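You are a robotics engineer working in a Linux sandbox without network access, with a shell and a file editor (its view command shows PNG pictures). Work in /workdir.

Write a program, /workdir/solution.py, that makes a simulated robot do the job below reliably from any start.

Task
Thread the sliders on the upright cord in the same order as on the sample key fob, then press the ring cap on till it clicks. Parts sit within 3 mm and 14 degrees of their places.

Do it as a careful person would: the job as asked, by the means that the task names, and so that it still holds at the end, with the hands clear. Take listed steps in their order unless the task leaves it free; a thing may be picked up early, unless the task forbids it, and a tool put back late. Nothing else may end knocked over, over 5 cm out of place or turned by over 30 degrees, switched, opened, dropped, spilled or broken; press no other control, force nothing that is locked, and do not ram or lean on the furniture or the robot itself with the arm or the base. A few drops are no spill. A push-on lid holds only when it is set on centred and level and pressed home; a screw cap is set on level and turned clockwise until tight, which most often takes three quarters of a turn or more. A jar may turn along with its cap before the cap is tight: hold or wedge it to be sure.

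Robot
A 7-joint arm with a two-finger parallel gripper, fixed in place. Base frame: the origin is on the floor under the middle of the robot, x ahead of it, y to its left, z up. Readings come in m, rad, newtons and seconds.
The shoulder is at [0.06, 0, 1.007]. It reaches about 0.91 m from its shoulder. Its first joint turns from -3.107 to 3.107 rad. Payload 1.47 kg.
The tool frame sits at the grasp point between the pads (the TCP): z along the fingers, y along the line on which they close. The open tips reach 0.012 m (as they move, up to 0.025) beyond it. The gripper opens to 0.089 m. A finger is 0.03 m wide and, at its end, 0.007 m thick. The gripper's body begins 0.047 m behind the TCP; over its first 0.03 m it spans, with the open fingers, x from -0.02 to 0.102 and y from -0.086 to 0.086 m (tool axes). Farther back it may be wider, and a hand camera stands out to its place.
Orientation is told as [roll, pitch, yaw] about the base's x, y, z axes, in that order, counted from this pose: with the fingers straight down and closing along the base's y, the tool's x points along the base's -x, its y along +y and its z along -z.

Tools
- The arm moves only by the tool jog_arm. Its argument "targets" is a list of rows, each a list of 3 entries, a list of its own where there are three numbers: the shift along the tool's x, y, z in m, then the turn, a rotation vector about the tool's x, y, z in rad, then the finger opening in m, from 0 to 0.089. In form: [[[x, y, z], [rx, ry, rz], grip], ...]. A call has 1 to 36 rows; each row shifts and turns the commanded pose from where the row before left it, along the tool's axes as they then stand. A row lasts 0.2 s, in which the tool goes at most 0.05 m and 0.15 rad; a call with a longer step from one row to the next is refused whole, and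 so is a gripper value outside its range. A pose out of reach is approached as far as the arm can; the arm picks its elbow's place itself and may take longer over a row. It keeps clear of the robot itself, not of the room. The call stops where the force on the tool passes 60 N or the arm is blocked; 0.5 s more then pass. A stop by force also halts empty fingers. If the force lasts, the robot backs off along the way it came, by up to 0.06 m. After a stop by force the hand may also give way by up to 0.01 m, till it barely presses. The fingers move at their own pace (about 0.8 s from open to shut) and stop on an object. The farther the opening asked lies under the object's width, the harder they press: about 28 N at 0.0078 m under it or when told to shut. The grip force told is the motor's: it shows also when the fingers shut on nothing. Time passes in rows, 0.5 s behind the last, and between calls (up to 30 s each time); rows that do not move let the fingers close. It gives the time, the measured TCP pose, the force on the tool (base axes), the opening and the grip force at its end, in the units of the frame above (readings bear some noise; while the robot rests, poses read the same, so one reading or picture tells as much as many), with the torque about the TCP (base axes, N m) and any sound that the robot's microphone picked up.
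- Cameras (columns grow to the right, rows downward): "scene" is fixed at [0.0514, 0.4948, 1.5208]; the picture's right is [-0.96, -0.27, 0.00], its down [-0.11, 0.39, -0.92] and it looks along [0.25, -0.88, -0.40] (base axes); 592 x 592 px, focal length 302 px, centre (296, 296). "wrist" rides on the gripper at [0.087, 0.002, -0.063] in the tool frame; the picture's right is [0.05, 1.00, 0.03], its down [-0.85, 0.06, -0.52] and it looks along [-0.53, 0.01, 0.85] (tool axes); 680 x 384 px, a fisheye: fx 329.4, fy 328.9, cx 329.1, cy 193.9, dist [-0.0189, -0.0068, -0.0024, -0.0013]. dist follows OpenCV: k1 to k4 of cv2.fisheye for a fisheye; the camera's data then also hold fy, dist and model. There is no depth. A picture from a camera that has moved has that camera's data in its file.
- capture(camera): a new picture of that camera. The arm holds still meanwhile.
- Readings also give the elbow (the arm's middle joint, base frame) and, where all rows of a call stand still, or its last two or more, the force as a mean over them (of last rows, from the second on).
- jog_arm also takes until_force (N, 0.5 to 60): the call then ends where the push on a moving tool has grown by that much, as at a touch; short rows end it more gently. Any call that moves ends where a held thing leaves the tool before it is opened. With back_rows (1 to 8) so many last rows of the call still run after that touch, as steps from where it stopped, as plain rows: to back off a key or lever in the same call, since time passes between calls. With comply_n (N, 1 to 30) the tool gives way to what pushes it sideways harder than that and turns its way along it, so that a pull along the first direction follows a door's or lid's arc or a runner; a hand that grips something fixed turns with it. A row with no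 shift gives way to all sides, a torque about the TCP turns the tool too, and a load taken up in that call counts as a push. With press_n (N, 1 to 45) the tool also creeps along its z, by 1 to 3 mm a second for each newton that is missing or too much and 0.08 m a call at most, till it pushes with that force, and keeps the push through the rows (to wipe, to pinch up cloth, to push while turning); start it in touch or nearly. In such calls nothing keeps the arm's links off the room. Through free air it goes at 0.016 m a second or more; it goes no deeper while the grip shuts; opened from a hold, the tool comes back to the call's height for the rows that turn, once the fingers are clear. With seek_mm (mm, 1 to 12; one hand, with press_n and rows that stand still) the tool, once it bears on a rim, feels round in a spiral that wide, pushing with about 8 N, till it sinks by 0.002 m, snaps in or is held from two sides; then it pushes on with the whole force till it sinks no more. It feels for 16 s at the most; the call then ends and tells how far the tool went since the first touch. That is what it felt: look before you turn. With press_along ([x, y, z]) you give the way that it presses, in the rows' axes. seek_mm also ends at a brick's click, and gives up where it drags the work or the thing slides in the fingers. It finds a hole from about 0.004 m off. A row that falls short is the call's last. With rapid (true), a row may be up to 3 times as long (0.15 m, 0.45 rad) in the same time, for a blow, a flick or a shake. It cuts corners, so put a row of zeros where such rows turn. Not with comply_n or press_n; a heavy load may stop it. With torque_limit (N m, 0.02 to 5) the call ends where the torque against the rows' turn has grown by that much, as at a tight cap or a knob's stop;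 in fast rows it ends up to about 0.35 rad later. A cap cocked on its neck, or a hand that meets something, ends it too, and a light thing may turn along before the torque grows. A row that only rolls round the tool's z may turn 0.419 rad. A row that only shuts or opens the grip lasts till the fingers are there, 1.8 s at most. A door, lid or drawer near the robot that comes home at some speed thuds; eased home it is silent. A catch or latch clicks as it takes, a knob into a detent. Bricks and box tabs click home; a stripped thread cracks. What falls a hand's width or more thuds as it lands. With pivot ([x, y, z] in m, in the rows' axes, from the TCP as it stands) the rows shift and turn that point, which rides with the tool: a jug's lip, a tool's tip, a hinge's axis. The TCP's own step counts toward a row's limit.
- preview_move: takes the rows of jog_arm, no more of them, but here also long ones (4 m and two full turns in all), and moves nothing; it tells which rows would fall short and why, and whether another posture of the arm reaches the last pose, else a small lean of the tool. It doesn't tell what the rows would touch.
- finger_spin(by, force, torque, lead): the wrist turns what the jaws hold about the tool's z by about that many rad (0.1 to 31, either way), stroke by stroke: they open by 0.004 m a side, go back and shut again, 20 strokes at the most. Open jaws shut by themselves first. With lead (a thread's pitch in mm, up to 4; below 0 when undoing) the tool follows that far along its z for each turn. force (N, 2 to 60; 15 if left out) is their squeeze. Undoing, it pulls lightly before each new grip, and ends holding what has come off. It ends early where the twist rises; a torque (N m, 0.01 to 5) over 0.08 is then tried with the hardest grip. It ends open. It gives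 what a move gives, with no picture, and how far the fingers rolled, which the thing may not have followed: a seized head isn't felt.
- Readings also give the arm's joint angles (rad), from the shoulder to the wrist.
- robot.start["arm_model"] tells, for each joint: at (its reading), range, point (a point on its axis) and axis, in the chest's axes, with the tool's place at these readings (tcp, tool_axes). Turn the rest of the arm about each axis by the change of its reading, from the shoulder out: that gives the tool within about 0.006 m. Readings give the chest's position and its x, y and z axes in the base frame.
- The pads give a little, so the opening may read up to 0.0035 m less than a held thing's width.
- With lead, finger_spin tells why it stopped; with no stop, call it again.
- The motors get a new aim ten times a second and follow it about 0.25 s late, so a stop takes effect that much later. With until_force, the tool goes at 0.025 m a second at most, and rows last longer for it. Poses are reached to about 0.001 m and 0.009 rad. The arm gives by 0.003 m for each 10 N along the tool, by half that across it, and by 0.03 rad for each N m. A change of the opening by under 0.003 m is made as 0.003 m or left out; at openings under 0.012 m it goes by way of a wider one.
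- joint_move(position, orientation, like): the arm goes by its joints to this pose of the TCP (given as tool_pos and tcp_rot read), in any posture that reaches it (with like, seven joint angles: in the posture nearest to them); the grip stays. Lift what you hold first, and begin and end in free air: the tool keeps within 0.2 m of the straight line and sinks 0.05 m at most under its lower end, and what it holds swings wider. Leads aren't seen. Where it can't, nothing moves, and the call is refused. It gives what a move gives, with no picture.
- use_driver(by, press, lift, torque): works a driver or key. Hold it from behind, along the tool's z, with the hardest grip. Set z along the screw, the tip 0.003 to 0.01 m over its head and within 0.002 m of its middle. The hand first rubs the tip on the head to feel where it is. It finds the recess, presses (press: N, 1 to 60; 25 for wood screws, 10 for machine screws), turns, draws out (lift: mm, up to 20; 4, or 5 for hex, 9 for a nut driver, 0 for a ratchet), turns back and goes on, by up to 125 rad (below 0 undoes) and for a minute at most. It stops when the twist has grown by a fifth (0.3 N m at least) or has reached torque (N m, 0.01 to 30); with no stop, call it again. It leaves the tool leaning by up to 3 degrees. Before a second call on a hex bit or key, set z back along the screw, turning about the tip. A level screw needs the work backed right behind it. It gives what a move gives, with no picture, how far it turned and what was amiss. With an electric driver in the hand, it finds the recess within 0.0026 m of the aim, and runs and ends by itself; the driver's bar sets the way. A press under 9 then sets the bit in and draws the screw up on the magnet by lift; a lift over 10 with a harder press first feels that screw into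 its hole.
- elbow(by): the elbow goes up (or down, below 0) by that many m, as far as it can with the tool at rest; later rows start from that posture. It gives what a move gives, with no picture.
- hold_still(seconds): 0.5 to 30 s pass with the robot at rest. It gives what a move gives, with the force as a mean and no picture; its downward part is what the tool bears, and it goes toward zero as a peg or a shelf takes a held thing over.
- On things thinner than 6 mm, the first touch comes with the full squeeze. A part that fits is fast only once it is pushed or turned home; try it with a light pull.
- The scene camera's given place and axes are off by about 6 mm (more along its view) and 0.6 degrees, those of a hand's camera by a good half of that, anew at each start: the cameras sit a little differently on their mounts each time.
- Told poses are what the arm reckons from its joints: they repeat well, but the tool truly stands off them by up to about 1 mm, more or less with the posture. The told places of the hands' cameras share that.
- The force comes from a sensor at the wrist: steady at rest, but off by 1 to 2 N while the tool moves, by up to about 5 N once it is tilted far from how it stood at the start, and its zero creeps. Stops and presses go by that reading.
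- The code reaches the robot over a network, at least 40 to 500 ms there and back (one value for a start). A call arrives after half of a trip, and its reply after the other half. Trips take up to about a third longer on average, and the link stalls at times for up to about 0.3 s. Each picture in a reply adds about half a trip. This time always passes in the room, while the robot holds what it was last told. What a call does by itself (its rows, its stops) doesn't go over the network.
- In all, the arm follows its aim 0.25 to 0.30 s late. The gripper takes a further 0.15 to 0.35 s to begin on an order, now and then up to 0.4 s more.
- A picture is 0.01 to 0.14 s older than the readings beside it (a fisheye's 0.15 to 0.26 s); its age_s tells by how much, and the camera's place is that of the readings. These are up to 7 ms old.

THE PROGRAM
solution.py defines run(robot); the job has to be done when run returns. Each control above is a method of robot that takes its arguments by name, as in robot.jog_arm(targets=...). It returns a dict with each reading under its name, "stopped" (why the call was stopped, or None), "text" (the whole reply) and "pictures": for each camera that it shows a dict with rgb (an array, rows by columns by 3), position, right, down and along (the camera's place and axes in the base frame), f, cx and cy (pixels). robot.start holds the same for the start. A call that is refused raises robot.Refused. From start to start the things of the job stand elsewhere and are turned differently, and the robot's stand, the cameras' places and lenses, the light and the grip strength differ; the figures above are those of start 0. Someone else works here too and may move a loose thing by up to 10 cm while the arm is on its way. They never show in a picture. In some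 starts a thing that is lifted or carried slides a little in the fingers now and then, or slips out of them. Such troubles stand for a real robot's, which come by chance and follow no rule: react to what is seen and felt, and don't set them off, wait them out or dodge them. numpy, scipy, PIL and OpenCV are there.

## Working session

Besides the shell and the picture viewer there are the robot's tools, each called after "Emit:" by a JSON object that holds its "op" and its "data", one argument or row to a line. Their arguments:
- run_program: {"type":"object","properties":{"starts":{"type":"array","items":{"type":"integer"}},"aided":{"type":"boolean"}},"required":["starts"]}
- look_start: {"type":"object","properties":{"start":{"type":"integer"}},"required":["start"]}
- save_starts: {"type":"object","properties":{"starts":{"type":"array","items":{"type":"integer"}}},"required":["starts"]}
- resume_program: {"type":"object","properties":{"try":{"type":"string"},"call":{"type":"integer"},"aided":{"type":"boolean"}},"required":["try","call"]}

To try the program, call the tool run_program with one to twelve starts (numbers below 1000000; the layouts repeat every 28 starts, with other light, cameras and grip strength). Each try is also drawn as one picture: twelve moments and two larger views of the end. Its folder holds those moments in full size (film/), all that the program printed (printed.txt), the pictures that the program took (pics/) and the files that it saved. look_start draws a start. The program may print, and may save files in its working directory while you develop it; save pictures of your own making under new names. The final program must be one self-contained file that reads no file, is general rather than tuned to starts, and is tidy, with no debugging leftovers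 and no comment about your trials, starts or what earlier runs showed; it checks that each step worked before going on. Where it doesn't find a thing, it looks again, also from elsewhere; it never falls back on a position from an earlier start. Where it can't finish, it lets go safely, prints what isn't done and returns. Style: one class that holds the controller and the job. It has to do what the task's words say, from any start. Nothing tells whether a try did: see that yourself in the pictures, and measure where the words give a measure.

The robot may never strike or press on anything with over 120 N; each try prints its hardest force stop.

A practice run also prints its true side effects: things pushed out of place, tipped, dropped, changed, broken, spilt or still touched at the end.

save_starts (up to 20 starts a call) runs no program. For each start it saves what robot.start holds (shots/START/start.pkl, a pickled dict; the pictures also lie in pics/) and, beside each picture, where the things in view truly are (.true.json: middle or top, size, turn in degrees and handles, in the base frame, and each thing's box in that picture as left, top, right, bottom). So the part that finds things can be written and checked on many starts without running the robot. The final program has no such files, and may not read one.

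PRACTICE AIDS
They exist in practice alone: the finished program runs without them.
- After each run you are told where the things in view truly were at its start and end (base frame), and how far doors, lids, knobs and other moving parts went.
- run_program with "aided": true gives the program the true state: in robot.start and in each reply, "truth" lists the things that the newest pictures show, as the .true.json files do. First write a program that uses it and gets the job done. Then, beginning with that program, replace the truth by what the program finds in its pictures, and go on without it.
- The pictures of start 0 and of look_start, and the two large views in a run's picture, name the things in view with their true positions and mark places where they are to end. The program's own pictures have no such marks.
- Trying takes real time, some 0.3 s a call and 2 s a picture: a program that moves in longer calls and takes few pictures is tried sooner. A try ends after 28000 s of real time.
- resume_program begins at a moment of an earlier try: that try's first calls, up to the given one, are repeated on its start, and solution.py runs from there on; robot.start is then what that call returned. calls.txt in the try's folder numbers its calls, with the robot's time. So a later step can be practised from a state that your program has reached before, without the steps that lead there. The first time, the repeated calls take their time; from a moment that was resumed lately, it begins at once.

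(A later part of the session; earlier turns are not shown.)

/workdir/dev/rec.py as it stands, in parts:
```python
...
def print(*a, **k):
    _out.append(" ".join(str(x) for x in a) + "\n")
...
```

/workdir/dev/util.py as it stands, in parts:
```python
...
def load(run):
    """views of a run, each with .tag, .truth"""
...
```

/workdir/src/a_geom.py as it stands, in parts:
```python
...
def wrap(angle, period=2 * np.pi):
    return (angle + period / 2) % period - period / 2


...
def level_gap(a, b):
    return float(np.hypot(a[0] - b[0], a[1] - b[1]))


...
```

```bash
cd /workdir && cat src/a_geom.py src/g_ctrl.py
```

```text
"""Threads sliders onto an upright cord in the sample's order and presses the ring cap on."""
from itertools import islice, product
from types import SimpleNamespace as Record

import cv2
import numpy as np
from scipy import ndimage
from scipy.optimize import least_squares
from scipy.spatial.transform import Rotation

MM = 0.001
UP = np.array([0.0, 0.0, 1.0])

# The hand, in tool axes.
FINGERS_DOWN = np.diag([-1.0, 1.0, -1.0])
FINGERTIP = 0.025
PAD_HALF = 0.015
PALM_DEPTH = 0.041
WIDE_OPEN = 0.089
REACH_MARGIN = 0.012
LOOK_LEAN = -0.35
TIPPING_LEAN = -1.15

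# Nominal sizes of the things; their common scale is measured by sight and touch.
STAND_HEIGHT = 0.024
RIM_HEIGHT = 0.0118
FELT_HEIGHT = 0.005
FELT_GIVE = 0.0006
FELT_COLOUR = np.array([0.37, 0.38, 0.39])
CORD_HEIGHT = 0.1274
CORD_FREE = 0.099
CORD_SECTION = np.array([10.15, 6.1]) * MM
CERAMICS = ("teal", "blue", "red", "white")
SLIDERS = ("silver", "copper", *CERAMICS)
SIZES = {"silver": np.array([14.6, 10.8, 10.3]) * MM,
         "copper": np.array([14.6, 10.8, 16.5]) * MM,
         "cap": np.array([14.6, 10.8, 15.0]) * MM,
         **{kind: np.array([19.2, 15.4, 12.4]) * MM for kind in CERAMICS}}
HOLE = np.array([11.8, 7.8]) * MM
CAP_HEIGHT, CAP_SOCKET = 25.2 * MM, 12.5 * MM
RING_RADIUS, RING_WIRE = 4.9 * MM, 1.0 * MM

# Where the hand stands to look at the cord's tip: swing, lean and offset, or the offset alone.
CORD_VIEWS = [(side * swing, lean, (ahead, side * aside, up)) for side in (1, -1)
              for swing, lean, ahead, aside, up in [(0.0, -0.5, 0.02, 0.075, 0.04), (0.3, -0.15, 0.0, 0.0, 0.03),
                                                    (1.0, -0.5, 0.02, -0.075, 0.04), (1.57, 0.0, 0.04, 0.0, 0.03),
                                                    (1.57, 0.0, 0.0, 0.0, 0.03), (2.2, 0.5, -0.01, 0.0, 0.035)]]
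TIP_VIEWS = [(0.035, 0.0, 0.015), *product([0.02, -0.01], [0.055, -0.055], [0.015])]
COLUMN_STEP = 0.0004


# ---------------------------------------------------------------- geometry

def turn(vector):
    return cv2.Rodrigues(np.array(vector, float))[0]


def turn_of(matrix):
    return Rotation.from_matrix(matrix).as_rotvec()


def heading(yaw):
    return np.array([np.cos(yaw), np.sin(yaw), 0.0])


def bearing(vector):
    return float(np.arctan2(vector[1], vector[0]))


def wrap(angle, period=2 * np.pi):
    return (angle + period / 2) % period - period / 2


def unit(vectors):
    return vectors / np.maximum(np.linalg.norm(vectors, axis=-1, keepdims=True), 1e-12)


def level_gap(a, b):
    return float(np.hypot(a[0] - b[0], a[1] - b[1]))


def at_height(point, z):
    return np.array([point[0], point[1], z])


def tool_axes(yaw, lean=0.0):
    """Tool axes with the camera facing along yaw; lean swings the fingers that way."""
    return turn(UP * yaw) @ turn([0, -lean, 0]) @ FINGERS_DOWN


# ---------------------------------------------------------------- camera

def make_view(picture):
    axes = np.array([picture["right"], picture["down"], picture["along"]], float).T
    axes = Rotation.from_matrix(axes).as_matrix()
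    place = np.array(picture["position"], float)
    return Record(rgb=np.asarray(picture["rgb"])[..., :3].astype(np.float32),
                  pos=place, axes=axes, told_pos=place, told_axes=axes,
                  focal=np.array([picture["f"], picture.get("fy", picture["f"])]),
                  centre=np.array([picture["cx"], picture["cy"]]),
                  dist=np.array(picture["dist"], float))


def remount(view, error):
    """Corrects a view's pose by the mount error (shift and turn, in camera axes)."""
    view.pos = view.told_pos + view.told_axes @ error[:3]
    view.axes = view.told_axes @ turn(error[3:])
    return view


def lens_gain(view, angle):
    return np.polyval([*view.dist[::-1], 1.0], np.minimum(angle, 1.3) ** 2)


def project(view, points):
    local = (np.asarray(points) - view.pos) @ view.axes
    off_axis = np.maximum(np.hypot(local[..., 0], local[..., 1]), 1e-12)
    angle = np.arctan2(off_axis, local[..., 2])
    radius = angle * lens_gain(view, angle)
    return local[..., :2] * (radius / off_axis)[..., None] * view.focal + view.centre


def colours(view, pixels, image=None):
    pixels = np.asarray(pixels, np.float32)
    grid = pixels if pixels.ndim == 3 else pixels.reshape(1, -1, 2)
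    image = view.rgb if image is None else image
    found = cv2.remap(image, grid, None, cv2.INTER_LINEAR, borderMode=cv2.BORDER_REPLICATE)
    return found.reshape(pixels.shape[:-1] + image.shape[2:])


def in_picture(view, pixels, margin=1):
    size = np.array(view.rgb.shape[1::-1])
    inside = ((pixels >= margin) & (pixels <= size - 1 - margin)).all(-1)
    return inside & (np.linalg.norm((pixels - view.centre) / view.focal, axis=-1) < 0.97)


def level_grid(centre, half, step):
    """Points of a level square; columns run along x, rows along y."""
    ticks = np.arange(-half, half + step / 2, step)
    x, y = np.meshgrid(ticks, ticks)
    return np.stack([x, y, 0 * x], -1) + centre


def upright_grid(view, foot, half, height, step):
    """Points of an upright sheet through foot that faces the camera; rows run upward."""
    across = unit(np.cross(UP, foot - view.pos))
    side, rise = np.meshgrid(np.arange(-half, half + step / 2, step), np.arange(0, height, step))
    return foot + side[..., None] * across + rise[..., None] * UP


def unwarp(view, grid):
    pixels = project(view, grid)
    return colours(view, pixels), in_picture(view, pixels)


def bench_white(view):
    """The colour of the pale bench top in this view."""
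    pixels = view.rgb[::4, ::4].reshape(-1, 3)
    light = pixels.mean(1)
    low, high = np.percentile(light[light > 0.6 * np.percentile(light, 97)], [25, 55])
    return np.median(pixels[(light >= low) & (light <= high)], axis=0)


def disc(radius):
    return cv2.getStructuringElement(cv2.MORPH_ELLIPSE, (2 * radius + 1, 2 * radius + 1))


def opened(mask, radius):
    return cv2.morphologyEx(mask.astype(np.uint8), cv2.MORPH_OPEN, disc(radius)) > 0


def closed(mask, radius):
    return cv2.morphologyEx(mask.astype(np.uint8), cv2.MORPH_CLOSE, disc(radius)) > 0


def grown(mask, radius):
    return cv2.dilate(mask.astype(np.uint8), disc(radius)) > 0


def blobs(mask, least):
    count, labels, stats, _ = cv2.connectedComponentsWithStats(mask.astype(np.uint8))
    return [labels == i for i in range(1, count) if stats[i, cv2.CC_STAT_AREA] >= least]


def hull_mask(mask):
    hull = cv2.convexHull(cv2.findNonZero(mask.astype(np.uint8)))
    return cv2.fillConvexPoly(np.zeros(mask.shape, np.uint8), hull, 1) > 0


def oblong(mask, grid):
    """The smallest rectangle round a blob of a level grid; yaw is that of its long side."""
    step = grid[0, 1, 0] - grid[0, 0, 0]
    (x, y), (a, b), degrees = cv2.minAreaRect(cv2.findNonZero(mask.astype(np.uint8)))
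    return Record(pos=grid[0, 0] + np.array([x, y, 0]) * step,
                  size=(np.array([max(a, b), min(a, b)]) + 1) * step,
                  yaw=np.radians(degrees) + (np.pi / 2 if b > a else 0),
                  fill=mask.sum() / ((a + 1) * (b + 1)))


# ---------------------------------------------------------------- controller and job

class FobThreader:
    def __init__(self, robot):
        self.robot = robot
        self.troubles = (RuntimeError, ValueError, robot.Refused)
        self.arm = make_arm(robot.start)
        self.clicked = False
        self.note(robot.start)
        self.aim_pos, self.aim_axes = self.pos, self.axes
        self.grip = min(self.width, WIDE_OPEN)
        self.eye = (make_view(robot.start["pictures"]["wrist"]).pos - self.pos) @ self.axes
        self.mount_error = np.zeros(6)
        self.bench_z = self.safe_z = self.pos[2]
        self.scale = 1.0
        self.overviews, self.fixtures, self.trays = [], [], []
        self.clutter = np.zeros((0, 3))
        self.cord = self.stand = self.sample = None
        self.cord_in_doubt = False
        self.order, self.threaded = [], []
        self.crystals_front = True
        self.held = None
        self.offered = False
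        self.last_place = self.cap_place = self.pos
        self.failed_grasps = []

    # ------------------------------------------------------------ moving and looking

    def note(self, reply):
        self.reply = reply
        self.pos = np.array(reply["tool_pos"])
        self.axes = Rotation.from_euler("xyz", reply["tcp_rot"]).as_matrix() @ FINGERS_DOWN
        self.force = np.array(reply.get("mean force", reply["force"]))
        self.width = reply["gripper_width"]
        heard = " ".join(line for line in reply.get("text", "").splitlines() if line.startswith("heard"))
        self.clicked = self.clicked or "snap" in heard or "click" in heard
        if reply.get("stopped") or "heard" in reply.get("text", ""): print("   !", reply["t"], reply["stopped"], [l for l in reply["text"].splitlines() if "heard" in l], self.force, self.width)  #DBG

    def follow(self, poses, grip=None, step=0.04, rest=2, **options):
        """Goes through the poses on straight lines; tells whether it did so without a stop."""
        self.grip = self.grip if grip is None else float(np.clip(grip, 0, WIDE_OPEN))
        rows = []
        for pos, axes in poses:
            shift, swing = pos - self.aim_pos, turn_of(self.aim_axes.T @ axes)
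            count = max(1, int(np.ceil(max(np.linalg.norm(shift) / step, np.linalg.norm(swing) / 0.145))))
            rows += [[(shift @ self.aim_axes @ turn(swing * i / count) / count).tolist(),
                      (swing / count).tolist(), self.grip] for i in range(count)]
            self.aim_pos, self.aim_axes = pos, axes
        rows += [[[0, 0, 0], [0, 0, 0], self.grip]] * rest
        for first in range(0, len(rows), 36):
            self.note(self.robot.jog_arm(targets=rows[first:first + 36], **options))
            stopped = self.reply["stopped"] or ""
            lost = self.held is not None and ("left the tool" in stopped or self.width < 0.004)
            if stopped or lost:
                self.aim_pos, self.aim_axes = self.pos, self.axes
            if lost:
                kind, self.last_place, self.held = self.held.kind, self.pos, None
                raise RuntimeError(f"the {kind} part slipped out of the fingers")
            if stopped:
                return False
        return True

    def move(self, pos=None, axes=None, **options):
        return self.follow([(self.aim_pos if pos is None else pos,
                             self.aim_axes if axes is None else axes)], **options)

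    def feel(self, shift, force, step):
        """Shifts the tool straight until it meets that force; tells whether it went all the way."""
        start, axes, way = self.aim_pos, self.aim_axes, unit(shift)
        if self.move(start + shift, step=step, rest=0, until_force=force):
            return True
        self.aim_pos, self.aim_axes = start + way * ((self.pos - start) @ way), axes
        return False

    def touch_down(self, depth):
        """Lowers the tool till it bears lightly on something; tells whether it does."""
        if self.feel(-depth * UP, 2.5, MM):
            return False
        self.move(self.aim_pos + 0.002 * UP)
        resting = self.force[2]
        for _ in range(16):
            self.move(self.aim_pos - MM * UP)
            if self.force[2] > resting + 1.5:
                return True
        return False

    def settle(self, point, goal, tolerance):
        """Eases a point of the tool down to the goal until it reads as over it."""
        for attempt in range(9):
            run_up = 0.004 * UP + 0.002 * heading(2.0 * attempt) * (attempt > 1)
            self.move(goal + run_up - self.aim_axes @ point, rest=0)
            self.follow([(goal + rise * UP - self.aim_axes @ point, self.aim_axes) for rise in (0.003, 0)], step=0.0015)
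            miss = self.pos + self.axes @ point - goal
            print("   settle", np.round(miss * 1e3, 2))  #DBG
            if np.linalg.norm(miss[:2]) < tolerance * (1 + attempt / 12):
                break
            self.aim_pos = self.aim_pos + miss * (1.0 if np.linalg.norm(miss[:2]) > MM else 0.5)

    def within_reach(self, pos, axes):
        """The place itself, or the nearest one toward the robot that the arm reaches."""
        inward = heading(bearing(self.arm.shoulder - pos))
        for pull in np.arange(0, 0.5, 0.002):
            if spare_reach(self.arm, pos + pull * inward, axes) >= REACH_MARGIN:
                break
        return pos + pull * inward

    def overhead(self, pos, axes):
        return self.within_reach(at_height(pos, max(pos[2], self.safe_z)), axes)

    def way_up(self):
        return [(self.within_reach(at_height(self.aim_pos, min(z, self.safe_z)), self.aim_axes), self.aim_axes)
                for z in np.arange(self.aim_pos[2], self.safe_z - MM, 0.035) + 0.035]

    def rise(self):
        self.follow(self.way_up())

    def travel(self, pos, axes, grip=None):
        """Goes to a pose over everything on the bench, turning the way that the wrist allows."""
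        pos = self.within_reach(pos, axes)
        start, end = self.overhead(self.aim_pos, self.aim_axes), self.overhead(pos, axes)
        spin = bearing(axes[:, 1]) - bearing(self.aim_axes[:, 1])
        unwind = self.reply["joint angles"][6] - wrist_twist(self.arm, end, axes)
        unwind += bearing(end - self.arm.shoulder) - bearing(start - self.arm.shoulder)
        spin = unwind + wrap(spin - unwind)
        tilt = turn_of(self.aim_axes.T @ turn(-spin * UP) @ axes)
        count = int(max(np.hypot(spin, np.linalg.norm(tilt)) / 0.13, np.linalg.norm(end - start) / 0.035))
        poses = self.way_up()
        for share in np.linspace(0, 1, count + 2)[1:]:
            between = turn(share * spin * UP) @ self.aim_axes @ turn(share * tilt)
            poses.append((self.within_reach(start + share * (end - start), between), between))
        if not self.follow(poses, grip, rest=0):
            raise RuntimeError("the arm was stopped on its way")
        if axes[2, 2] < -0.7:
            self.raise_elbow()
        if not self.move(pos, step=0.03):
            raise RuntimeError("the arm was stopped on its way down")
        if np.linalg.norm(self.pos - pos) > 0.0016 or np.linalg.norm(turn_of(self.axes.T @ axes)) > 0.015:
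            print("   resync", np.round((self.pos - pos) * 1e3, 1), np.round(turn_of(self.axes.T @ axes), 3))  #DBG
            self.aim_pos, self.aim_axes = self.pos, self.axes
            self.move(pos, axes)

    def raise_elbow(self):
        joints = posture(self.arm, self.aim_pos, self.aim_axes)
        if joints is None or np.abs(joints - self.reply["joint angles"]).max() < 0.5:
            return
        angles = Rotation.from_matrix(self.aim_axes @ FINGERS_DOWN).as_euler("xyz")
        print("   raise elbow", self.reply["joint angles"], np.round(joints, 2))  #DBG
        try:
            self.note(self.robot.joint_move(position=self.aim_pos.tolist(),
                                            orientation=angles.tolist(), like=joints.tolist()))
        except self.robot.Refused:
            print("   refused")  #DBG
            self.note(self.robot.elbow(by=0.1))

    def look(self):
        view = make_view(self.robot.capture(camera="wrist")["pictures"]["wrist"])
        view.tool_pos, view.tool_axes, view.width = self.pos, self.axes, self.width
        return remount(view, self.mount_error)

    def look_down(self, spot, height):
        """A picture from straight above a spot, with the fingers on its far side."""
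        axes = tool_axes(bearing(self.arm.shoulder - spot), LOOK_LEAN)
        self.travel(spot + height * UP - axes @ self.eye, axes)
        return self.look()
```

```bash
cd /workdir && cat src/i_plan.py src/f_arm.py && cat dev/fin.py dev/hist.py dev/build.sh dev/sum.sh dev/o.sh && ls dev
```

```text
    # ------------------------------------------------------------ choosing a grasp

    def find_clutter(self):
        """Notes what stands up behind the trays, where the hand's body passes."""
        along, behind, rise = np.meshgrid(np.arange(-0.4, 0.4, 0.004), np.arange(0.04, 0.24, 0.004), [0.05, 0.065])
        points = at_height(self.cord.pos, self.bench_z) + np.stack([along, behind, rise], -1).reshape(-1, 3) @ self.cord.axes.T
        points = points[np.all([inset(tray, points) < -0.025 for tray in self.trays], axis=0)]
        points = tall_clutter(self.overviews, points)
        self.clutter = np.vstack([points, points + 0.018 * UP])
        self.robot.tag("clutter", self.clutter)

    def obstacles(self, but=None):
        """Points on everything that the hand has to miss, but for the part at that place."""
        points = [self.clutter]
        for block, middle, height in [(self.stand, self.cord, 0.13), (self.sample, self.sample, 0.143)]:
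            if block is not None:
                points += [fence(block, block.size, [self.bench_z + STAND_HEIGHT]),
                           post(at_height(middle.pos, self.bench_z), 0.02, height * self.scale)]
        for tray in self.trays:
            rim = self.bench_z + RIM_HEIGHT * self.scale
            points += [fence(tray, tray.size, [rim - 0.004, rim]), fence(tray, tray.size + 0.013, [rim])]
            for part in tray.parts:
                if but is None or level_gap(part.pos, but) > (0.007 if part.kind in SLIDERS else 0.011):
                    points.append(post(part.pos, 0.028, 0.015) if part.kind is None
                                  else placed(part, part_solid(part.kind)[::2]))
                    if part.kind == "cap":
                        points.append(post(part.pos, 0.011, CAP_HEIGHT * self.scale))
        return np.vstack(points)

    def free_spots(self, tray):
        """Spots of bare felt, the roomiest and nearest first."""
        rated = []
        for spot in level_grid(at_height(tray.pos, self.floor_z()), 0.084, 0.012).reshape(-1, 3):
            room = min([inset(tray, spot)] + [level_gap(spot, part.pos) - 0.01 for part in tray.parts])
            if room > 0.018:
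                rated.append((0.1 * level_gap(spot, self.arm.shoulder) - min(room, 0.032), spot))
        return [spot for _, spot in sorted(rated, key=lambda pair: pair[0])]

    def reaches(self, pos, axes):
        return spare_reach(self.arm, pos, axes) >= REACH_MARGIN and posture(self.arm, pos, axes) is not None

    def grasps(self, part):
        """The ways to take a part by its sides, the best first."""
        if is_upright(part):
            yaw, quarters = bearing(part.axes[:, 0]), range(4)
            leans, best_slide = (0.0, -0.15, -0.3, -0.45, 0.2), 0.0
        else:
            yaw, quarters = bearing(-part.axes[:, 2]), (0, 2)
            leans, best_slide = (0.08, 0.0, -0.15, -0.3, -0.45), -0.009
        size = np.abs(turn(-yaw * UP) @ part.axes) @ SIZES[part.kind] * self.scale
        foot = middle_of(part) - size[2] / 2 * UP
        points = self.obstacles(foot)
        points = points[np.linalg.norm(points - foot, axis=1) < 0.22]
        found = []
        for quarter, lean, slide, gap, play in product(quarters, leans, (0.0, -0.005, 0.005, -0.009, 0.009),
                                                       (0.0015, 0.004, 0.008), (0.009, 0.005)):
            axes = tool_axes(yaw + quarter * np.pi / 2, lean)
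            rise = gap + PAD_HALF * abs(np.sin(lean)) - slide * np.sin(lean)
            cover, width = size[2] - rise, size[1 - quarter % 2]
            pos = foot + rise * UP - axes @ [slide, 0, FINGERTIP]
            if cover < 0.002 or spare_reach(self.arm, pos, axes) < REACH_MARGIN:
                continue
            pads, body = clearance(points, pos, axes, width + play)
            tips = not is_upright(part) and lean >= 0 and (part.kind != "cap" or quarter == 0)
            cost = (0.6 * (quarter % 2) + abs(lean - leans[0]) + 60 * abs(slide - best_slide) - 6 * tips
                    + (play < 0.006) * 0.3 + 300 * max(0, 0.008 - cover) + 30 * gap + 500 * max(0, 0.003 - pads)
                    + 100 * max(0, 0.02 - body) + 2 * max(0, abs(wrist_twist(self.arm, pos, axes)) - 2.2))
            cost += sum(1.5 for other in self.failed_grasps
                        if level_gap(other.pos, pos) < 0.012 and other.axes[:, 1] @ axes[:, 1] > 0.9)
            if pads > -0.001 and body > -0.004:
                found.append(Record(kind=part.kind, pos=pos, axes=axes, width=width, opening=width + play,
                                    hold=(part.pos - pos) @ axes, part_axes=axes.T @ part.axes, cost=cost, tips=tips,
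                                    firm=is_upright(part) and cover > 0.004 and pads > 0.001 and body > 0.003))
        return sorted(found, key=lambda grasp: grasp.cost + 2 * (not grasp.firm))

    def threading_axes(self, grasp):
        """Tool axes that bring a part so held over the cord the right way round, or None."""
        flips = [0.0, np.pi] if grasp.kind != "copper" else [0.0 if self.crystals_front else np.pi]
        options = [turn(UP * (bearing(self.cord.axes[:, 0]) + flip)) @ grasp.part_axes.T for flip in flips]
        for axes in sorted(options, key=lambda axes: abs(wrist_twist(self.arm, self.cord.pos, axes))):
            if self.reaches(self.cord.pos + 0.012 * UP - axes @ grasp.hold, axes):
                return axes
        return None

    def useful_grasp(self, part):
        """The best grasp with which the part can be threaded or, if toppled, stood up; or None."""
        return next((grasp for grasp in self.grasps(part)
                     if (grasp.tips or grasp.firm and self.threading_axes(grasp) is not None)
                     and self.reaches(grasp.pos, grasp.axes)), None)

    def any_grasp(self, part):
        grasp = self.useful_grasp(part) or next(
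            (grasp for grasp in self.grasps(part) if self.reaches(grasp.pos, grasp.axes)), None)
        if grasp is None:
            raise RuntimeError(f"the {part.kind} part lies where the fingers cannot take it")
        return grasp

# ---------------------------------------------------------------- the arm's model

def make_arm(start):
    """Joint axes and link lengths in the base frame."""
    model = start["arm_model"]
    origin, chest = np.array(start["chest position"]), np.array(start["chest axes"])
    points = origin + np.array(model["point"]) @ chest
    axes = unit(np.array(model["axis"]) @ chest)
    tcp = origin + np.array(model["tcp"]) @ chest
    return Record(at=np.array(model["at"]), limits=np.array(model["range"]), points=points,
                  axes=axes, tcp=tcp, tool=(np.array(model["tool_axes"]) @ chest).T,
                  shoulder=points[1],
                  span=np.linalg.norm(points[3] - points[1]) + np.linalg.norm(points[5] - points[3]),
                  hand=(tcp - points[5]) @ axes[6],
                  crank=np.linalg.norm(np.cross(tcp - points[5], axes[6])))


def spare_reach(arm, pos, axes):
    """How much farther the wrist could stretch at this tool pose."""
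    local = (pos - arm.hand * axes[:, 2] - arm.shoulder) @ axes
    return arm.span - np.hypot(np.hypot(local[0], local[1]) - arm.crank, local[2])


def forward(arm, joints):
    """Tool place, tool axes and Jacobian at these joint angles."""
    rot, shift, points, axes = np.eye(3), np.zeros(3), [], []
    for point, axis, angle in zip(arm.points, arm.axes, joints - arm.at):
        points.append(rot @ point + shift)
        axes.append(rot @ axis)
        rot = rot @ turn(axis * angle)
        shift = points[-1] - rot @ point
    pos = rot @ arm.tcp + shift
    return pos, rot @ arm.tool, np.hstack([np.cross(axes, pos - np.array(points)), axes]).T


def wrist_twist(arm, pos, axes):
    """About what the last joint reads at this pose when the elbow is up."""
    return wrap(bearing(pos - arm.hand * axes[:, 2] - arm.shoulder) - bearing(axes[:, 1]) - np.pi / 2)


def posture(arm, pos, axes):
    """Joint angles with the elbow up that reach this pose, or None."""
    azimuth = bearing(pos - arm.shoulder)
    twist = wrist_twist(arm, pos, axes)
    moving = [0, 1, 3, 4, 5, 6]
    for swivel in np.sign(twist) * np.array([0.0, 0.4, 0.8]):
        joints = np.array([azimuth - swivel / 2, 0.5, swivel, 1.4, 0.0, 1.3, twist])
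        for _ in range(40):
            place, tool, jacobian = forward(arm, joints)
            miss = np.r_[pos - place, turn_of(axes @ tool.T)]
            if np.abs(miss).max() < 1e-4:
                if (np.abs(joints - arm.limits.mean(1)) < np.ptp(arm.limits, axis=1) / 2 - 0.12).all():
                    return joints
                break
            change = np.linalg.lstsq(jacobian[:, moving], miss, rcond=None)[0]
            joints[moving] += change * min(1.0, 0.3 / np.abs(change).max())
    return None



def clearance(points, pos, axes, opening):
    """How far the points lie from the pads, and from the rest of the hand."""
    local = (points - pos) @ axes
    local[:, 1] = np.abs(local[:, 1])
    taper = 0.62 * np.clip(FINGERTIP - local[:, 2], 0, 0.04)
    finger = np.c_[np.abs(local[:, 0]) - PAD_HALF, local[:, 2] - FINGERTIP,
                   np.maximum(opening / 2 - local[:, 1] - 0.005, local[:, 1] - opening / 2 - 0.0072 - taper)]
    boxes = np.array([[(-0.02, -0.07, -0.047), (0.02, 0.07, -0.012)],
                      [(-0.02, -0.08, -0.077), (0.045, 0.08, -0.047)],
                      [(-0.045, -0.08, -0.35), (0.045, 0.08, -0.077)],
                      [(0.0, -0.055, -0.16), (0.11, 0.055, -0.047)]])
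    body = np.maximum(boxes[:, :1] - local, local - boxes[:, 1:])
    return [(np.linalg.norm(np.maximum(outside, 0), axis=-1) + np.minimum(outside.max(-1), 0)).min(initial=1.0)
            for outside in (finger, body)]


def fence(thing, size, heights):
    """Points round the upright sides of an oblong thing."""
    corners = np.array([[1, 1], [-1, 1], [-1, -1], [1, -1], [1, 1]]) * size / 2
    edge = np.vstack([np.linspace(a, b, int(np.linalg.norm(b - a) / 0.004) + 2)
                      for a, b in zip(corners, corners[1:])]) @ turn(UP * thing.yaw)[:, :2].T
    return np.vstack([edge + at_height(thing.pos, z) for z in heights])


def post(foot, diameter, height):
    """Points round an upright round thing."""
    return np.vstack([foot + loop(diameter, diameter, z, 2, 12)
                      for z in np.linspace(0, height, int(height / 0.012) + 2)])
exec(open('/workdir/dev/util.py').read())
for run in sorted(glob.glob('runs/'+sys.argv[1]+'*')):
    log=pickle.load(open(run+'/log.pkl','rb')); T=[r['truth'] for n,k,r in log if isinstance(r,dict) and r.get('truth') and n in('capture','start')]
    if not T: continue
    c=[t for x in T for t in x if 'upright' in t['name']]; last={}
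    for x in T:
        for t in x:
            if ('slider' in t['name'] or 'ring cap' in t['name']) and level_gap(t['centre'],c[-1]['centre'])<.003: last[(t['name'][:3],round(t['centre'][2]/.004))]=t
    k=[k for k in c[0] if 'yaw' in k][0]
    print(run[9:],'cord',c[0][k],c[-1][k],' '.join('%s:%d'%(t['name'][:3],wrap(t[k]-c[-1][k],180)) for t in sorted([t for t in T[-1] if t in last.values()],key=lambda t:t['centre'][2])))
# changes of things over a run (aided runs only)
exec(open('/workdir/dev/util.py').read())
run='runs/'+sys.argv[1]; V=load(run); last={}
for v in V:
    for t in v.truth or []:
        if not any(n in t['name'] for n in sys.argv[2:]): continue
        key=t.get('id',t['name']); s=(np.array(t['centre']),t['yaw'],t['foot_top_z'])
        L=last.setdefault(key,[])
        if not any(np.abs(s[0]-o[0]).max()<.0015 and abs(wrap(s[1]-o[1],360))<2 for o in L):
            L.append(s); print(v.call,v.tag[0],t['name'][:10],t['centre'],t['yaw'],t['foot_top_z'])
cd /workdir; cat src/*.py dev/rec.py > solution.py; python3 -c "import solution"
for r in runs/$1*; do b=$(basename $r); echo "== $b settles $(grep -c settle $r/out.txt) $(grep -h '^felt' $r/out.txt | cut -c1-9)"; sh dev/o.sh $b 400 | grep 'Trying\|heard\|refused\|^ !\|Not done\|Done\|Error' | grep -v 'changed by as much.*\[\] ' | cut -c1-150 | uniq -c; done
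# compact view of a run's log
sed 's/np.float[0-9]*//g; s/array//g; s/\(\.[0-9]\{4\}\)[0-9]*/\1/g; s/  */ /g; s/[(),'"'"']//g; s/\[ /[/g; s/ \]/]/g' runs/$1/out.txt | grep -v '^survey\|^bench\|^first\|raise elbow' | cut -c1-${2:-170}
a.png
b.png
base.py
build.sh
cal.py
calls.py
drop.py
ed.py
fin.py
final.py
final_solution.py
hand.py
hist.py
met.py
mont.py
o.sh
rec.py
strays.py
sum.sh
t1.py
util.py
w0.png
w1.png
```

```bash
cd /workdir && cat src/h_survey.py; ls; ls tries 2>/dev/null | tail -30
```

```text
    # ------------------------------------------------------------ finding the fixtures

    def sweep(self):
        """Spots on the bench in front of the robot, beginning near the hand."""
        azimuth = bearing(self.pos - self.arm.shoulder)
        return [at_height(self.arm.shoulder + 0.58 * heading(azimuth + swing), self.bench_z)
                for swing in (0.0, -0.4, 0.4, -0.8, 0.8, -1.2, 1.2) if abs(azimuth + swing) < 1.4]

    def find_bench(self):
        self.travel(self.pos, tool_axes(bearing(self.arm.shoulder - self.pos), LOOK_LEAN), grip=0.02)
        for spot in self.sweep():
            side = 0.045 * np.cross(UP, heading(bearing(spot - self.arm.shoulder)))
            views = [self.look_down(place, 0.09) for place in (spot - side, spot + side)]
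            z, _ = bench_height(*views, self.safe_z - np.arange(0.15, 0.6, 0.015))
            z, match = bench_height(*views, z + np.arange(-0.014, 0.015, 0.002))
            self.fixtures = [thing for view in views for thing in find_fixtures(view, z)]
            print("bench", z, match, show(self.fixtures))  #DBG
            if match > 0.4 and any(thing.kind == "tray" for thing in self.fixtures):
                self.bench_z, self.safe_z = z, z + 0.21
                return
        raise RuntimeError("no bench with trays was found")

    def survey(self, spot, height=0.33):
        """Looks down on a spot; what shows there replaces what was known of it."""
        view = self.look_down(at_height(spot, self.bench_z), height)
        self.overviews.append(view)
        fresh = find_fixtures(view, self.bench_z)
        print("survey", np.round(spot, 3), show(fresh))  #DBG
        self.fixtures = [thing for thing in self.fixtures if level_gap(thing.pos, view.pos) > 0.08] + fresh
        return view

    def known(self, kind):
        """The fixtures of a kind seen so far, each as its steepest view showed it."""
        best = []
        for thing in sorted(self.fixtures, key=lambda thing: thing.slant - thing.whole):
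            if thing.kind == kind and all(level_gap(thing.pos, other.pos) > 0.08 for other in best):
                best.append(thing)
        return best

    def candidates(self, kind, top, doubt, lookouts):
        """Yields likely fixtures as seen from straight above, and looks round for more."""
        tried = []
        for lookout in [None, *lookouts]:
            if lookout is not None:
                self.survey(lookout)
            while True:
                fresh = [thing for thing in self.known(kind) if doubt(thing) < 1
                         and all(level_gap(thing.pos, place) > 0.06 for place in tried)]
                if not fresh:
                    break
                tried.append(min(fresh, key=doubt).pos)
                view = self.survey(tried[-1])
                for thing in find_fixtures(view, self.bench_z + top, 0.2, MM):
                    if thing.kind == kind and level_gap(thing.pos, tried[-1]) < 0.06:
                        tried.append(thing.pos)
                        yield thing
                        break

    def front_yaw(self, thing):
        """The bearing of that long side of an oblong thing which faces the robot."""
        toward = bearing(self.arm.shoulder - thing.pos)
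        return toward + wrap(thing.yaw + np.pi / 2 - toward, np.pi)

    def find_cord(self):
        def doubt(stand):
            gaps = sorted(level_gap(stand.pos, tray.pos) for tray in self.known("tray")) + [1.0, 1.0]
            return (gaps[0] + min(gaps[1], 0.3)) / 0.62

        for stand in self.candidates("stand", STAND_HEIGHT, doubt, self.sweep()):
            if self.measure_cord(stand):
                self.cord_in_doubt = False
                return
        raise RuntimeError("the upright cord was not found")

    def measure_cord(self, stand):
        """Fits the cord to views from all round; the first time, the camera's mount too."""
        self.robot.tag("cord", stand)
        yaw = bearing(self.arm.shoulder - stand.pos)
        first = self.cord is None
        guess = Record(pos=at_height(stand.pos, self.bench_z + CORD_HEIGHT * self.scale),
                       axes=turn(UP * (self.front_yaw(stand) + np.pi / 2)), scale=self.scale)
        length = min(0.05, self.bare_length() - 0.003)
        self.travel(guess.pos + 0.07 * UP + 0.07 * heading(yaw + np.pi / 2), tool_axes(yaw, -0.3), grip=WIDE_OPEN)
        views = [self.look()]
        print("first sight", spot_cord(views[0], guess, length, 40)[1])  #DBG
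        if spot_cord(views[0], guess, length, 40)[1] < 0.4:
            return False
        for swing, lean, offset in CORD_VIEWS:
            axes = tool_axes(yaw + swing, lean)
            self.move(self.within_reach(guess.pos + turn(UP * (yaw + swing)) @ offset, axes), axes)
            views.append(self.look())
        leeway = [0.02, 0.02, 0.02, 0.02, 0.02, 0.1, 0.08] if first else [0.02, 0.02, MM, 0, 0, 0.2, 0]
        cord, error = fit_cord(views, guess, length, leeway, self.mount_error, first, 60)
        print("cord", cord and (np.round(cord.pos, 4), np.round(cord.axes[:, 2], 3), cord.scale, cord.miss), np.round(error * 1e3, 1))  #DBG
        if cord is None:
            return False
        self.robot.tag("cal", cord, error)
        self.cord, self.stand, self.mount_error, self.scale = cord, stand, error, cord.scale
        if first:
            self.overviews = [remount(view, error) for view in self.overviews + views]
            self.bench_z, self.safe_z = cord.pos[2] - CORD_HEIGHT * cord.scale, cord.pos[2] + 0.07
        return True

    def along_row(self, *distances):
        return [self.cord.pos + distance * self.cord.axes[:, 0] for distance in distances]

    def find_trays(self):
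        doubt = lambda tray: level_gap(tray.pos, self.cord.pos) / 0.36
        self.trays = list(islice(self.candidates("tray", RIM_HEIGHT, doubt, self.along_row(0.2, -0.2, 0.0)), 2))
        if not self.trays:
            raise RuntimeError("no tray was found beside the cord")
        self.trays.sort(key=lambda tray: -tray.size[0])
        for tray in self.trays:
            self.scan(tray)
        self.cap_place = max(self.caps(), key=lambda part: part.score, default=self.cord).pos

    def caps(self):
        return [part for tray in self.trays for part in tray.parts if part.kind == "cap"]

    def floor_z(self):
        return self.bench_z + FELT_HEIGHT * self.scale

    def in_tray(self, place, margin=0.0):
        return any(inset(tray, place) > -margin for tray in self.trays)

    def scan(self, tray):
        """Sees afresh where a tray stands and what lies in it."""
        self.robot.tag("scan", tray)
        near, grip = (0.225, WIDE_OPEN) if self.held is None else (0.28, None)
        for height in (near, 0.33, near):
            axes = tool_axes(self.front_yaw(tray), LOOK_LEAN)
            eye = at_height(tray.pos, self.bench_z + height) - 0.012 * heading(self.front_yaw(tray))
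            self.travel(eye - axes @ self.eye, axes, grip)
            view = self.look()
            seen = [thing for thing in find_fixtures(view, self.bench_z + RIM_HEIGHT * self.scale, 0.24, MM)
                    if thing.kind == "tray" and level_gap(thing.pos, tray.pos) < 0.13
                    and np.abs(thing.size - tray.size).max() < 0.008]
            moved = level_gap(seen[0].pos, tray.pos) if seen else np.inf
            if seen:
                tray.pos, tray.yaw = seen[0].pos, seen[0].yaw
            if moved < 0.015 and height < 0.3:
                break
        tray.view, tray.parts = view, find_parts(view, tray, self.floor_z(), self.scale)
        print("scan", round(moved, 4), [(p.kind, round(getattr(p, "score", 0), 2)) for p in tray.parts])  #DBG

    def touch_felt(self):
        """Feels for a tray's floor, whose depth under the cord's tip also tells the things' size."""
        for spot in islice(self.free_spots(self.trays[0]), 3):
            axes = tool_axes(bearing(self.arm.shoulder - spot))
            pos = spot + (FINGERTIP + 0.008) * UP
            if not self.reaches(pos, axes) or min(clearance(self.obstacles(), pos, axes, 0.0)) < 0.004:
                continue
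            self.travel(pos + 0.025 * UP, axes, grip=0.0)
            if self.feel(-0.025 * UP, 4, 0.004) and self.touch_down(0.018):
                floor = self.pos[2] - FINGERTIP + FELT_GIVE
                print("felt", round((floor - self.floor_z()) * 1e3, 1), self.force, floor)  #DBG
                if abs(floor - self.floor_z()) < 0.006:
                    by_touch = (self.cord.pos[2] - floor) / (CORD_HEIGHT - FELT_HEIGHT)
                    self.scale = self.cord.scale = (self.scale + 2 * by_touch) / 3
                    self.bench_z = floor - FELT_HEIGHT * self.scale
                    return

    def look_at_column(self, foot, swing):
        """A level-ish view of a cord, from the robot's side but swung round it."""
        yaw = bearing(foot - self.arm.shoulder) + swing
        axes = tool_axes(yaw, 0.55)
        eye = at_height(foot - 0.15 * heading(yaw), self.bench_z + 0.135)
        self.travel(eye - axes @ self.eye, axes, grip=WIDE_OPEN)
        return column_shares(self.look(), at_height(foot, self.bench_z), self.scale)

    def read_sample(self):
        """Notes the sample's sliders from the bottom up, and which way its crystals face."""
        def doubt(block):
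            return level_gap(block.pos, self.cord.pos) / 0.62 + self.in_tray(block.pos, 0.02)

        side = np.sign((self.trays[-1].pos - self.cord.pos) @ self.cord.axes[:, 0])
        for spread in (0.25, 0.1, 0.35):
            for block in self.candidates("sample", 0.02, doubt, self.along_row(0.36 * side, 0.5 * side, -0.4 * side)):
                self.robot.tag("sample", block)
                swing = wrap(bearing(self.cord.axes[:, 1]) - bearing(block.pos - self.arm.shoulder))
                swing = np.copysign(max(abs(swing), 0.35 + spread), swing)
                views = [self.look_at_column(block.pos, swing + way * spread) for way in (-1, 1)]
                shares = {kind: (views[0][kind] + views[1][kind]) / 2 for kind in views[0]}
                stack = read_column(shares)
                print("sample", [(k, round(float(shares[k][r].mean()), 2)) for k, r in stack])  #DBG
                if all(shares[kind][rows].mean() > 0.5 for kind, rows in stack):
                    self.sample = block
                    self.crystals_front = all(shares["crystals"][rows].mean() > 0.2
                                              for kind, rows in stack if kind == "copper")
                    self.order = [kind for kind, _ in stack]
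                    return
        raise RuntimeError("the sample key fob could not be read")
dev
pics
runs
shots
solution.py
src
start0
```

```bash
cd /workdir && ls runs | tr '\n' ' '; cat dev/util.py dev/rec.py; for r in 01 02; do python3 dev/fin.py $r 2>&1 | tail -30; done
```

```text
002_start1 004_start14 006_start9 007_start22 007_start5 008_start15 008_start18 008_start25 008_start62 008_start8 009_start5 010_start5 011_start112 011_start114 011_start118 011_start123 011_start125 011_start127 011_start135 011_start139 012_start112 012_start123 013_start112 014_start112 014_start118 014_start120 014_start125 014_start127 015_start112 015_start114 015_start118 015_start119 015_start120 016_start112 016_start114 016_start118 017_start113 017_start115 017_start116 017_start117 017_start121 017_start122 017_start124 017_start126 018_start117 018_start126 019_start117 019_start126 020_start121 020_start122 021_start121 021_start122 022_start115 023_start115 023_start128 024_start115 025_start115 026_start115 027_start156 027_start157 027_start158 027_start159 027_start160 027_start161 027_start162 027_start163 027_start164 027_start165 027_start166 027_start167 import pickle,glob,os,sys,time,re
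def load_src(files=None):
    return ''.join(open(f).read() for f in (files or sorted(glob.glob('/workdir/src/*.py'))))
exec(load_src())
def load(run):
    """views of a run, each with .tag, .truth"""
    log=pickle.load(open(run+'/log.pkl','rb')); V=[]; tag=('start',); last=log[0][2]; n=0
    for name,kw,r in log:
        if name=='tag': tag=kw; continue
        if name!='start': n+=1
        if isinstance(r,str): continue
        if 'tool_pos' in r: last=r
        if 'wrist' in r.get('pictures',{}):
            v=make_view(r['pictures']['wrist']); v.tag=tag; v.truth=r.get('truth'); v.call=n
            v.tool_pos=np.array(last['tool_pos']); v.tool_axes=Rotation.from_euler('xyz',last['tcp_rot']).as_matrix()@FINGERS_DOWN; v.width=last['gripper_width']
            V.append(v)
    return V
def truth(V,name):
    return [t for v in V for t in (v.truth or []) if name in t['name']]
def u8(im): return np.ascontiguousarray(np.clip(im,0,255).astype(np.uint8))
def sheet(ims,cols,path='/workdir/dev/a.png'):
    ims=[u8(i if i.ndim==3 else np.dstack([i]*3)) for i in ims]
    h=max(i.shape[0] for i in ims); w=max(i.shape[1] for i in ims)
    ims=[np.pad(i,((0,h-i.shape[0]),(0,w-i.shape[1]),(0,0))) for i in ims]
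    while len(ims)%cols: ims.append(ims[0]*0)
    cv2.imwrite(path,np.vstack([np.hstack(ims[i:i+cols]) for i in range(0,len(ims),cols)])[:,:,::-1])
def crop(v,c,r,size=200,pts=(),text=None,gamma=1):
    k=size/(2*r); M=np.array([[k,0,size/2-k*c[0]],[0,k,size/2-k*c[1]]])
    im=u8(255*(np.clip(cv2.warpAffine(v.rgb,M,(size,size),flags=cv2.INTER_CUBIC),0,255)/255)**gamma)
    for P,col in zip(pts,[(0,255,0),(255,0,255),(255,255,0),(0,255,255)]):
        for p in np.reshape(P,(-1,2)):
            q=np.round(M@[p[0],p[1],1]).astype(int)
            if 0<=q[0]<size and 0<=q[1]<size: im[q[1],q[0]]=col
    if text: cv2.putText(im,text,(2,11),0,.38,(255,255,0),1)
    return im
def calib(run):
    V=load(run); log=pickle.load(open(run+'/log.pkl','rb')); c,m=[k for n,k,r in log if n=='tag' and k[0]=='cal'][0][1:]
    for v in V: remount(v,m)
    return V,c,m


_run = run
def run(robot):
    import pickle, traceback, time
    log = [("start", {}, dict(robot.start))]
    class Rec:
        start = robot.start
        Refused = robot.Refused
        def tag(self, *a):
            log.append(("tag", a, None))
        def __getattr__(self, name):
            def call(**kw):
                try:
                    r = getattr(robot, name)(**kw)
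                except robot.Refused as e:
                    log.append((name, kw, "REFUSED " + str(e))); raise
                log.append((name, kw, dict(r)))
                return r
            return call
    try:
        _run(Rec())
    except Exception:
        print(traceback.format_exc()); __import__("builtins").print(traceback.format_exc()[-300:])
    finally:
        pickle.dump(log, open("log.pkl", "wb"))
        open("out.txt", "w").write("".join(_out))
_out = []
def print(*a, **k):
    _out.append(" ".join(str(x) for x in a) + "\n")
def show(F): return ' | '.join('%s%s %.3f,%.3f %dx%d %.0f' % (f.kind[:3], '' if f.whole else '?', *f.pos[:2], *f.size * 1e3, np.degrees(f.yaw)) for f in F)
start5 cord -85.0 -83.0 sil:1 tea:4 whi:5 cop:1 red:0
start112 cord -91.0 -91.0 
start114 cord -88.0 -88.0 
start118 cord -43.0 -43.0 
start123 cord -92.0 -92.0 
start125 cord -94.0 -94.0 
start127 cord -91.0 -91.0 
start135 cord -97.0 -97.0 
start139 cord -86.0 -86.0 
start112 cord -91.0 -92.0 sil:11 tea:3 whi:3 cop:-3 red:-3 tea:0 sil:0 rin:4
start123 cord -92.0 -93.0 sil:1 tea:3 whi:5 cop:2 red:1 tea:2 sil:1 rin:1
Traceback (most recent call last):
  File "/workdir/dev/fin.py", line 3, in <module>
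    log=pickle.load(open(run+'/log.pkl','rb')); T=[r['truth'] for n,k,r in log if isinstance(r,dict) and r.get('truth') and n in('capture','start')]
                    ~~~~^^^^^^^^^^^^^^^^^^^^^
FileNotFoundError: [Errno 2] No such file or directory: 'runs/013_start112/log.pkl'
start121 cord -90.0 -90.0 sil:-2 tea:-11
start122 cord -83.0 -83.0 sil:2 tea:0 whi:4
start121 cord -90.0 -90.0 tea:2 whi:2 cop:1 red:4 tea:3 sil:0
start122 cord -83.0 -83.0 sil:-10 tea:-3 whi:2 cop:-1 red:4 tea:2 sil:0
Traceback (most recent call last):
  File "/workdir/dev/fin.py", line 3, in <module>
    log=pickle.load(open(run+'/log.pkl','rb')); T=[r['truth'] for n,k,r in log if isinstance(r,dict) and r.get('truth') and n in('capture','start')]
                    ~~~~^^^^^^^^^^^^^^^^^^^^^
FileNotFoundError: [Errno 2] No such file or directory: 'runs/022_start115/log.pkl'
```

```bash
cd /workdir && ls runs/027_start161 runs/027_start161/film; cat runs/027_start161/printed.txt | head; cat shots/0/*wrist*.true.json 2>/dev/null | head -c 1500; ls shots/0 shots/0/pics
```

```text
runs/027_start161:
calls.txt
film
film.png
pics
printed.txt
solution.py

runs/027_start161/film:
00_0s.png
01_25s.png
02_63s.png
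03_94s.png
04_120s.png
05_154s.png
06_219s.png
07_273s.png
08_340s.png
09_424s.png
10_585s.png
11_679s.png
Done: threaded silver, teal, white, copper, red, teal, silver; the cap clicked.
shots/0:
pics
start.pkl

shots/0/pics:
000_scene.json
000_scene.png
000_scene.true.json
000_wrist.json
000_wrist.png
000_wrist.true.json
```

```bash
cd /workdir && cat > dev/yaws.py <<'EOF'
# yaw of threaded sliders at each capture (aided runs)
exec(open('/workdir/dev/util.py').read())
for run in sorted(glob.glob('runs/'+sys.argv[1]+'*')):
    if not os.path.exists(run+'/log.pkl'): continue
    V=load(run); prev=None; out=[]
    for v in V:
        c=[t for t in v.truth or [] if 'upright' in t['name']]
        if not c: continue
        c=c[0]
        on=sorted([t for t in v.truth if ('slider' in t['name'] or 'ring cap' in t['name']) and level_gap(t['centre'],c['centre'])<.004],key=lambda t:t['centre'][2])
        s=' '.join('%s:%d'%(t['name'][:1],wrap(t['yaw']-c['yaw'],180)) for t in on[:4])
        if s and s!=prev and v.tag[0] in ('stack','square','low'): out.append(s); prev=s
    print(run[5:], ' | '.join(out))
EOF
python3 dev/yaws.py 01 | cut -c1-200; python3 dev/yaws.py 02 | cut -c1-200; python3 - <<'EOF'
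import json
for t in json.load(open('/workdir/shots/0/pics/000_scene.true.json')) if isinstance(json.load(open('/workdir/shots/0/pics/000_scene.true.json')),list) else json.load(open('/workdir/shots/0/pics/000_scene.true.json')).get('things'):
    if any(k in t['name'] for k in('cord','sample','ring','white')): print(t)
EOF
```

```text
010_start5 
011_start112 
011_start114 
011_start118 
011_start123 
011_start125 
011_start127 
011_start135 
011_start139 
012_start112 s:11 | s:11 t:4 | s:11 t:4 w:3 | s:11 t:4 w:3 c:-4 | s:11 t:3 w:3 c:-3
012_start123 s:1 | s:1 t:4 | s:0 t:3 w:5 | s:0 t:3 w:5 c:3 | s:1 t:3 w:5 c:2
014_start112 
014_start118 s:-9 | s:-9 t:3
014_start120 s:0 | s:0 t:0 | s:0 t:0 w:1 | s:0 t:0 w:1 c:0 | s:-1 t:-1 w:0 c:-1
014_start125 s:0 | s:0 t:-2 | s:0 t:-2 w:0 | s:0 t:-2 w:1 c:1 | s:0 t:-2 w:0 c:0
014_start127 s:2 | s:2 t:3 | s:2 t:3 w:4 | s:2 t:3 w:3 c:1 | s:2 t:3 w:4 c:1 | s:1 t:3 w:3 c:0
015_start112 
015_start114 
015_start118 
015_start119 s:1 | s:1 t:0 | s:1 t:0 w:0 | s:1 t:0 w:0 c:-1
015_start120 
016_start112 s:2 | s:2 t:-4 | s:2 t:-4 w:2 | s:2 t:-4 w:3 c:1
016_start114 s:-4 | s:-4 t:0 | s:-4 t:0 w:2 | s:-4 t:0 w:2 c:0
016_start118 s:-3 | s:-2 t:-5 | s:-2 t:-5 w:1 | s:-2 t:-5 w:1 c:0
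017_start113 s:-2 | s:-2 t:0 | s:-2 t:0 w:0 | s:-2 t:0 w:0 c:-1 | s:-1 t:0 w:0 c:-1
017_start115 s:-4 | s:-3 t:-6 | s:-3 t:-6 w:-2 | s:-3 t:-6 w:-2 c:-1 | s:-3 t:-5 w:-2 c:-1
017_start116 s:2 | s:2 t:-11 | s:2 t:-10 w:9 | s:2 t:-10 w:8 c:-1 | s:3 t:-9 w:9 c:0
017_start117 s:-1 | s:-1 t:2 | s:-1 t:2 w:0 | s:-1 t:2 w:0 c:1
017_start121 s:2 | s:2 t:-4 | s:3 t:2 w:2 | s:3 t:2 w:2 c:3 | s:3 t:2 w:2 c:2 | s:2 t:1 w:1 c:1
017_start122 s:13 | s:13 t:0 | s:13 t:0 w:6 | s:13 t:0 w:6 c:3
017_start124 s:3 | s:3 t:4 | s:3 t:4 w:0 | s:3 t:4 w:0 c:1
017_start126 s:-1 | s:0 t:1 | s:-1 t:-1 w:-5 | s:-1 t:-1 w:-5 c:-1 | s:-1 t:-1 w:-6 c:-1
018_start117 
018_start126 
019_start117 
019_start126 
020_start121 s:-2 | s:-2 t:-11
020_start122 s:2 | s:2 t:0 | s:2 t:0 w:4
021_start121 s:-3 | s:-3 t:1 | s:-3 t:2 w:1 | s:-3 t:2 w:1 c:0 | s:-3 t:2 w:0 c:0 | s:-3 t:2 w:1 c:1 | s:-3 t:2 w:2 c:1
021_start122 s:-10 | s:-10 t:-4 | s:-10 t:-4 w:2 | s:-10 t:-4 w:2 c:0 | s:-10 t:-4 w:2 c:-1 | s:-10 t:-3 w:2 c:-1
023_start115 
023_start128 
024_start115 s:-5 | s:-5 t:-2 | s:-5 t:-2 w:-1 | s:-5 t:-2 w:-1 c:0
025_start115 s:-1 | s:-1 t:3 | s:-1 t:3 w:-2 | s:-1 t:3 w:-2 c:0
026_start115 s:0 | s:1 t:1 | s:1 t:1 w:-3 | s:1 t:1 w:-3 c:-3
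{'name': 'white ceramic slider', 'centre': [0.587, -0.055, 0.812], 'size': [0.018, 0.014, 0.012], 'yaw': -174.0, 'tilt': 0, 'foot_top_z': [0.807, 0.818], 'box': [171, 420, 178, 426]}
{'name': 'ring cap', 'centre': [0.564, -0.378, 0.818], 'size': [0.014, 0.01, 0.024], 'yaw': -89.0, 'tilt': 0, 'foot_top_z': [0.806, 0.83]}
{'name': 'upright leather cord', 'centre': [0.661, -0.252, 0.865], 'size': [0.014, 0.01, 0.111], 'yaw': -91.0, 'tilt': 0, 'foot_top_z': [0.809, 0.921], 'box': [185, 351, 192, 376]}
```

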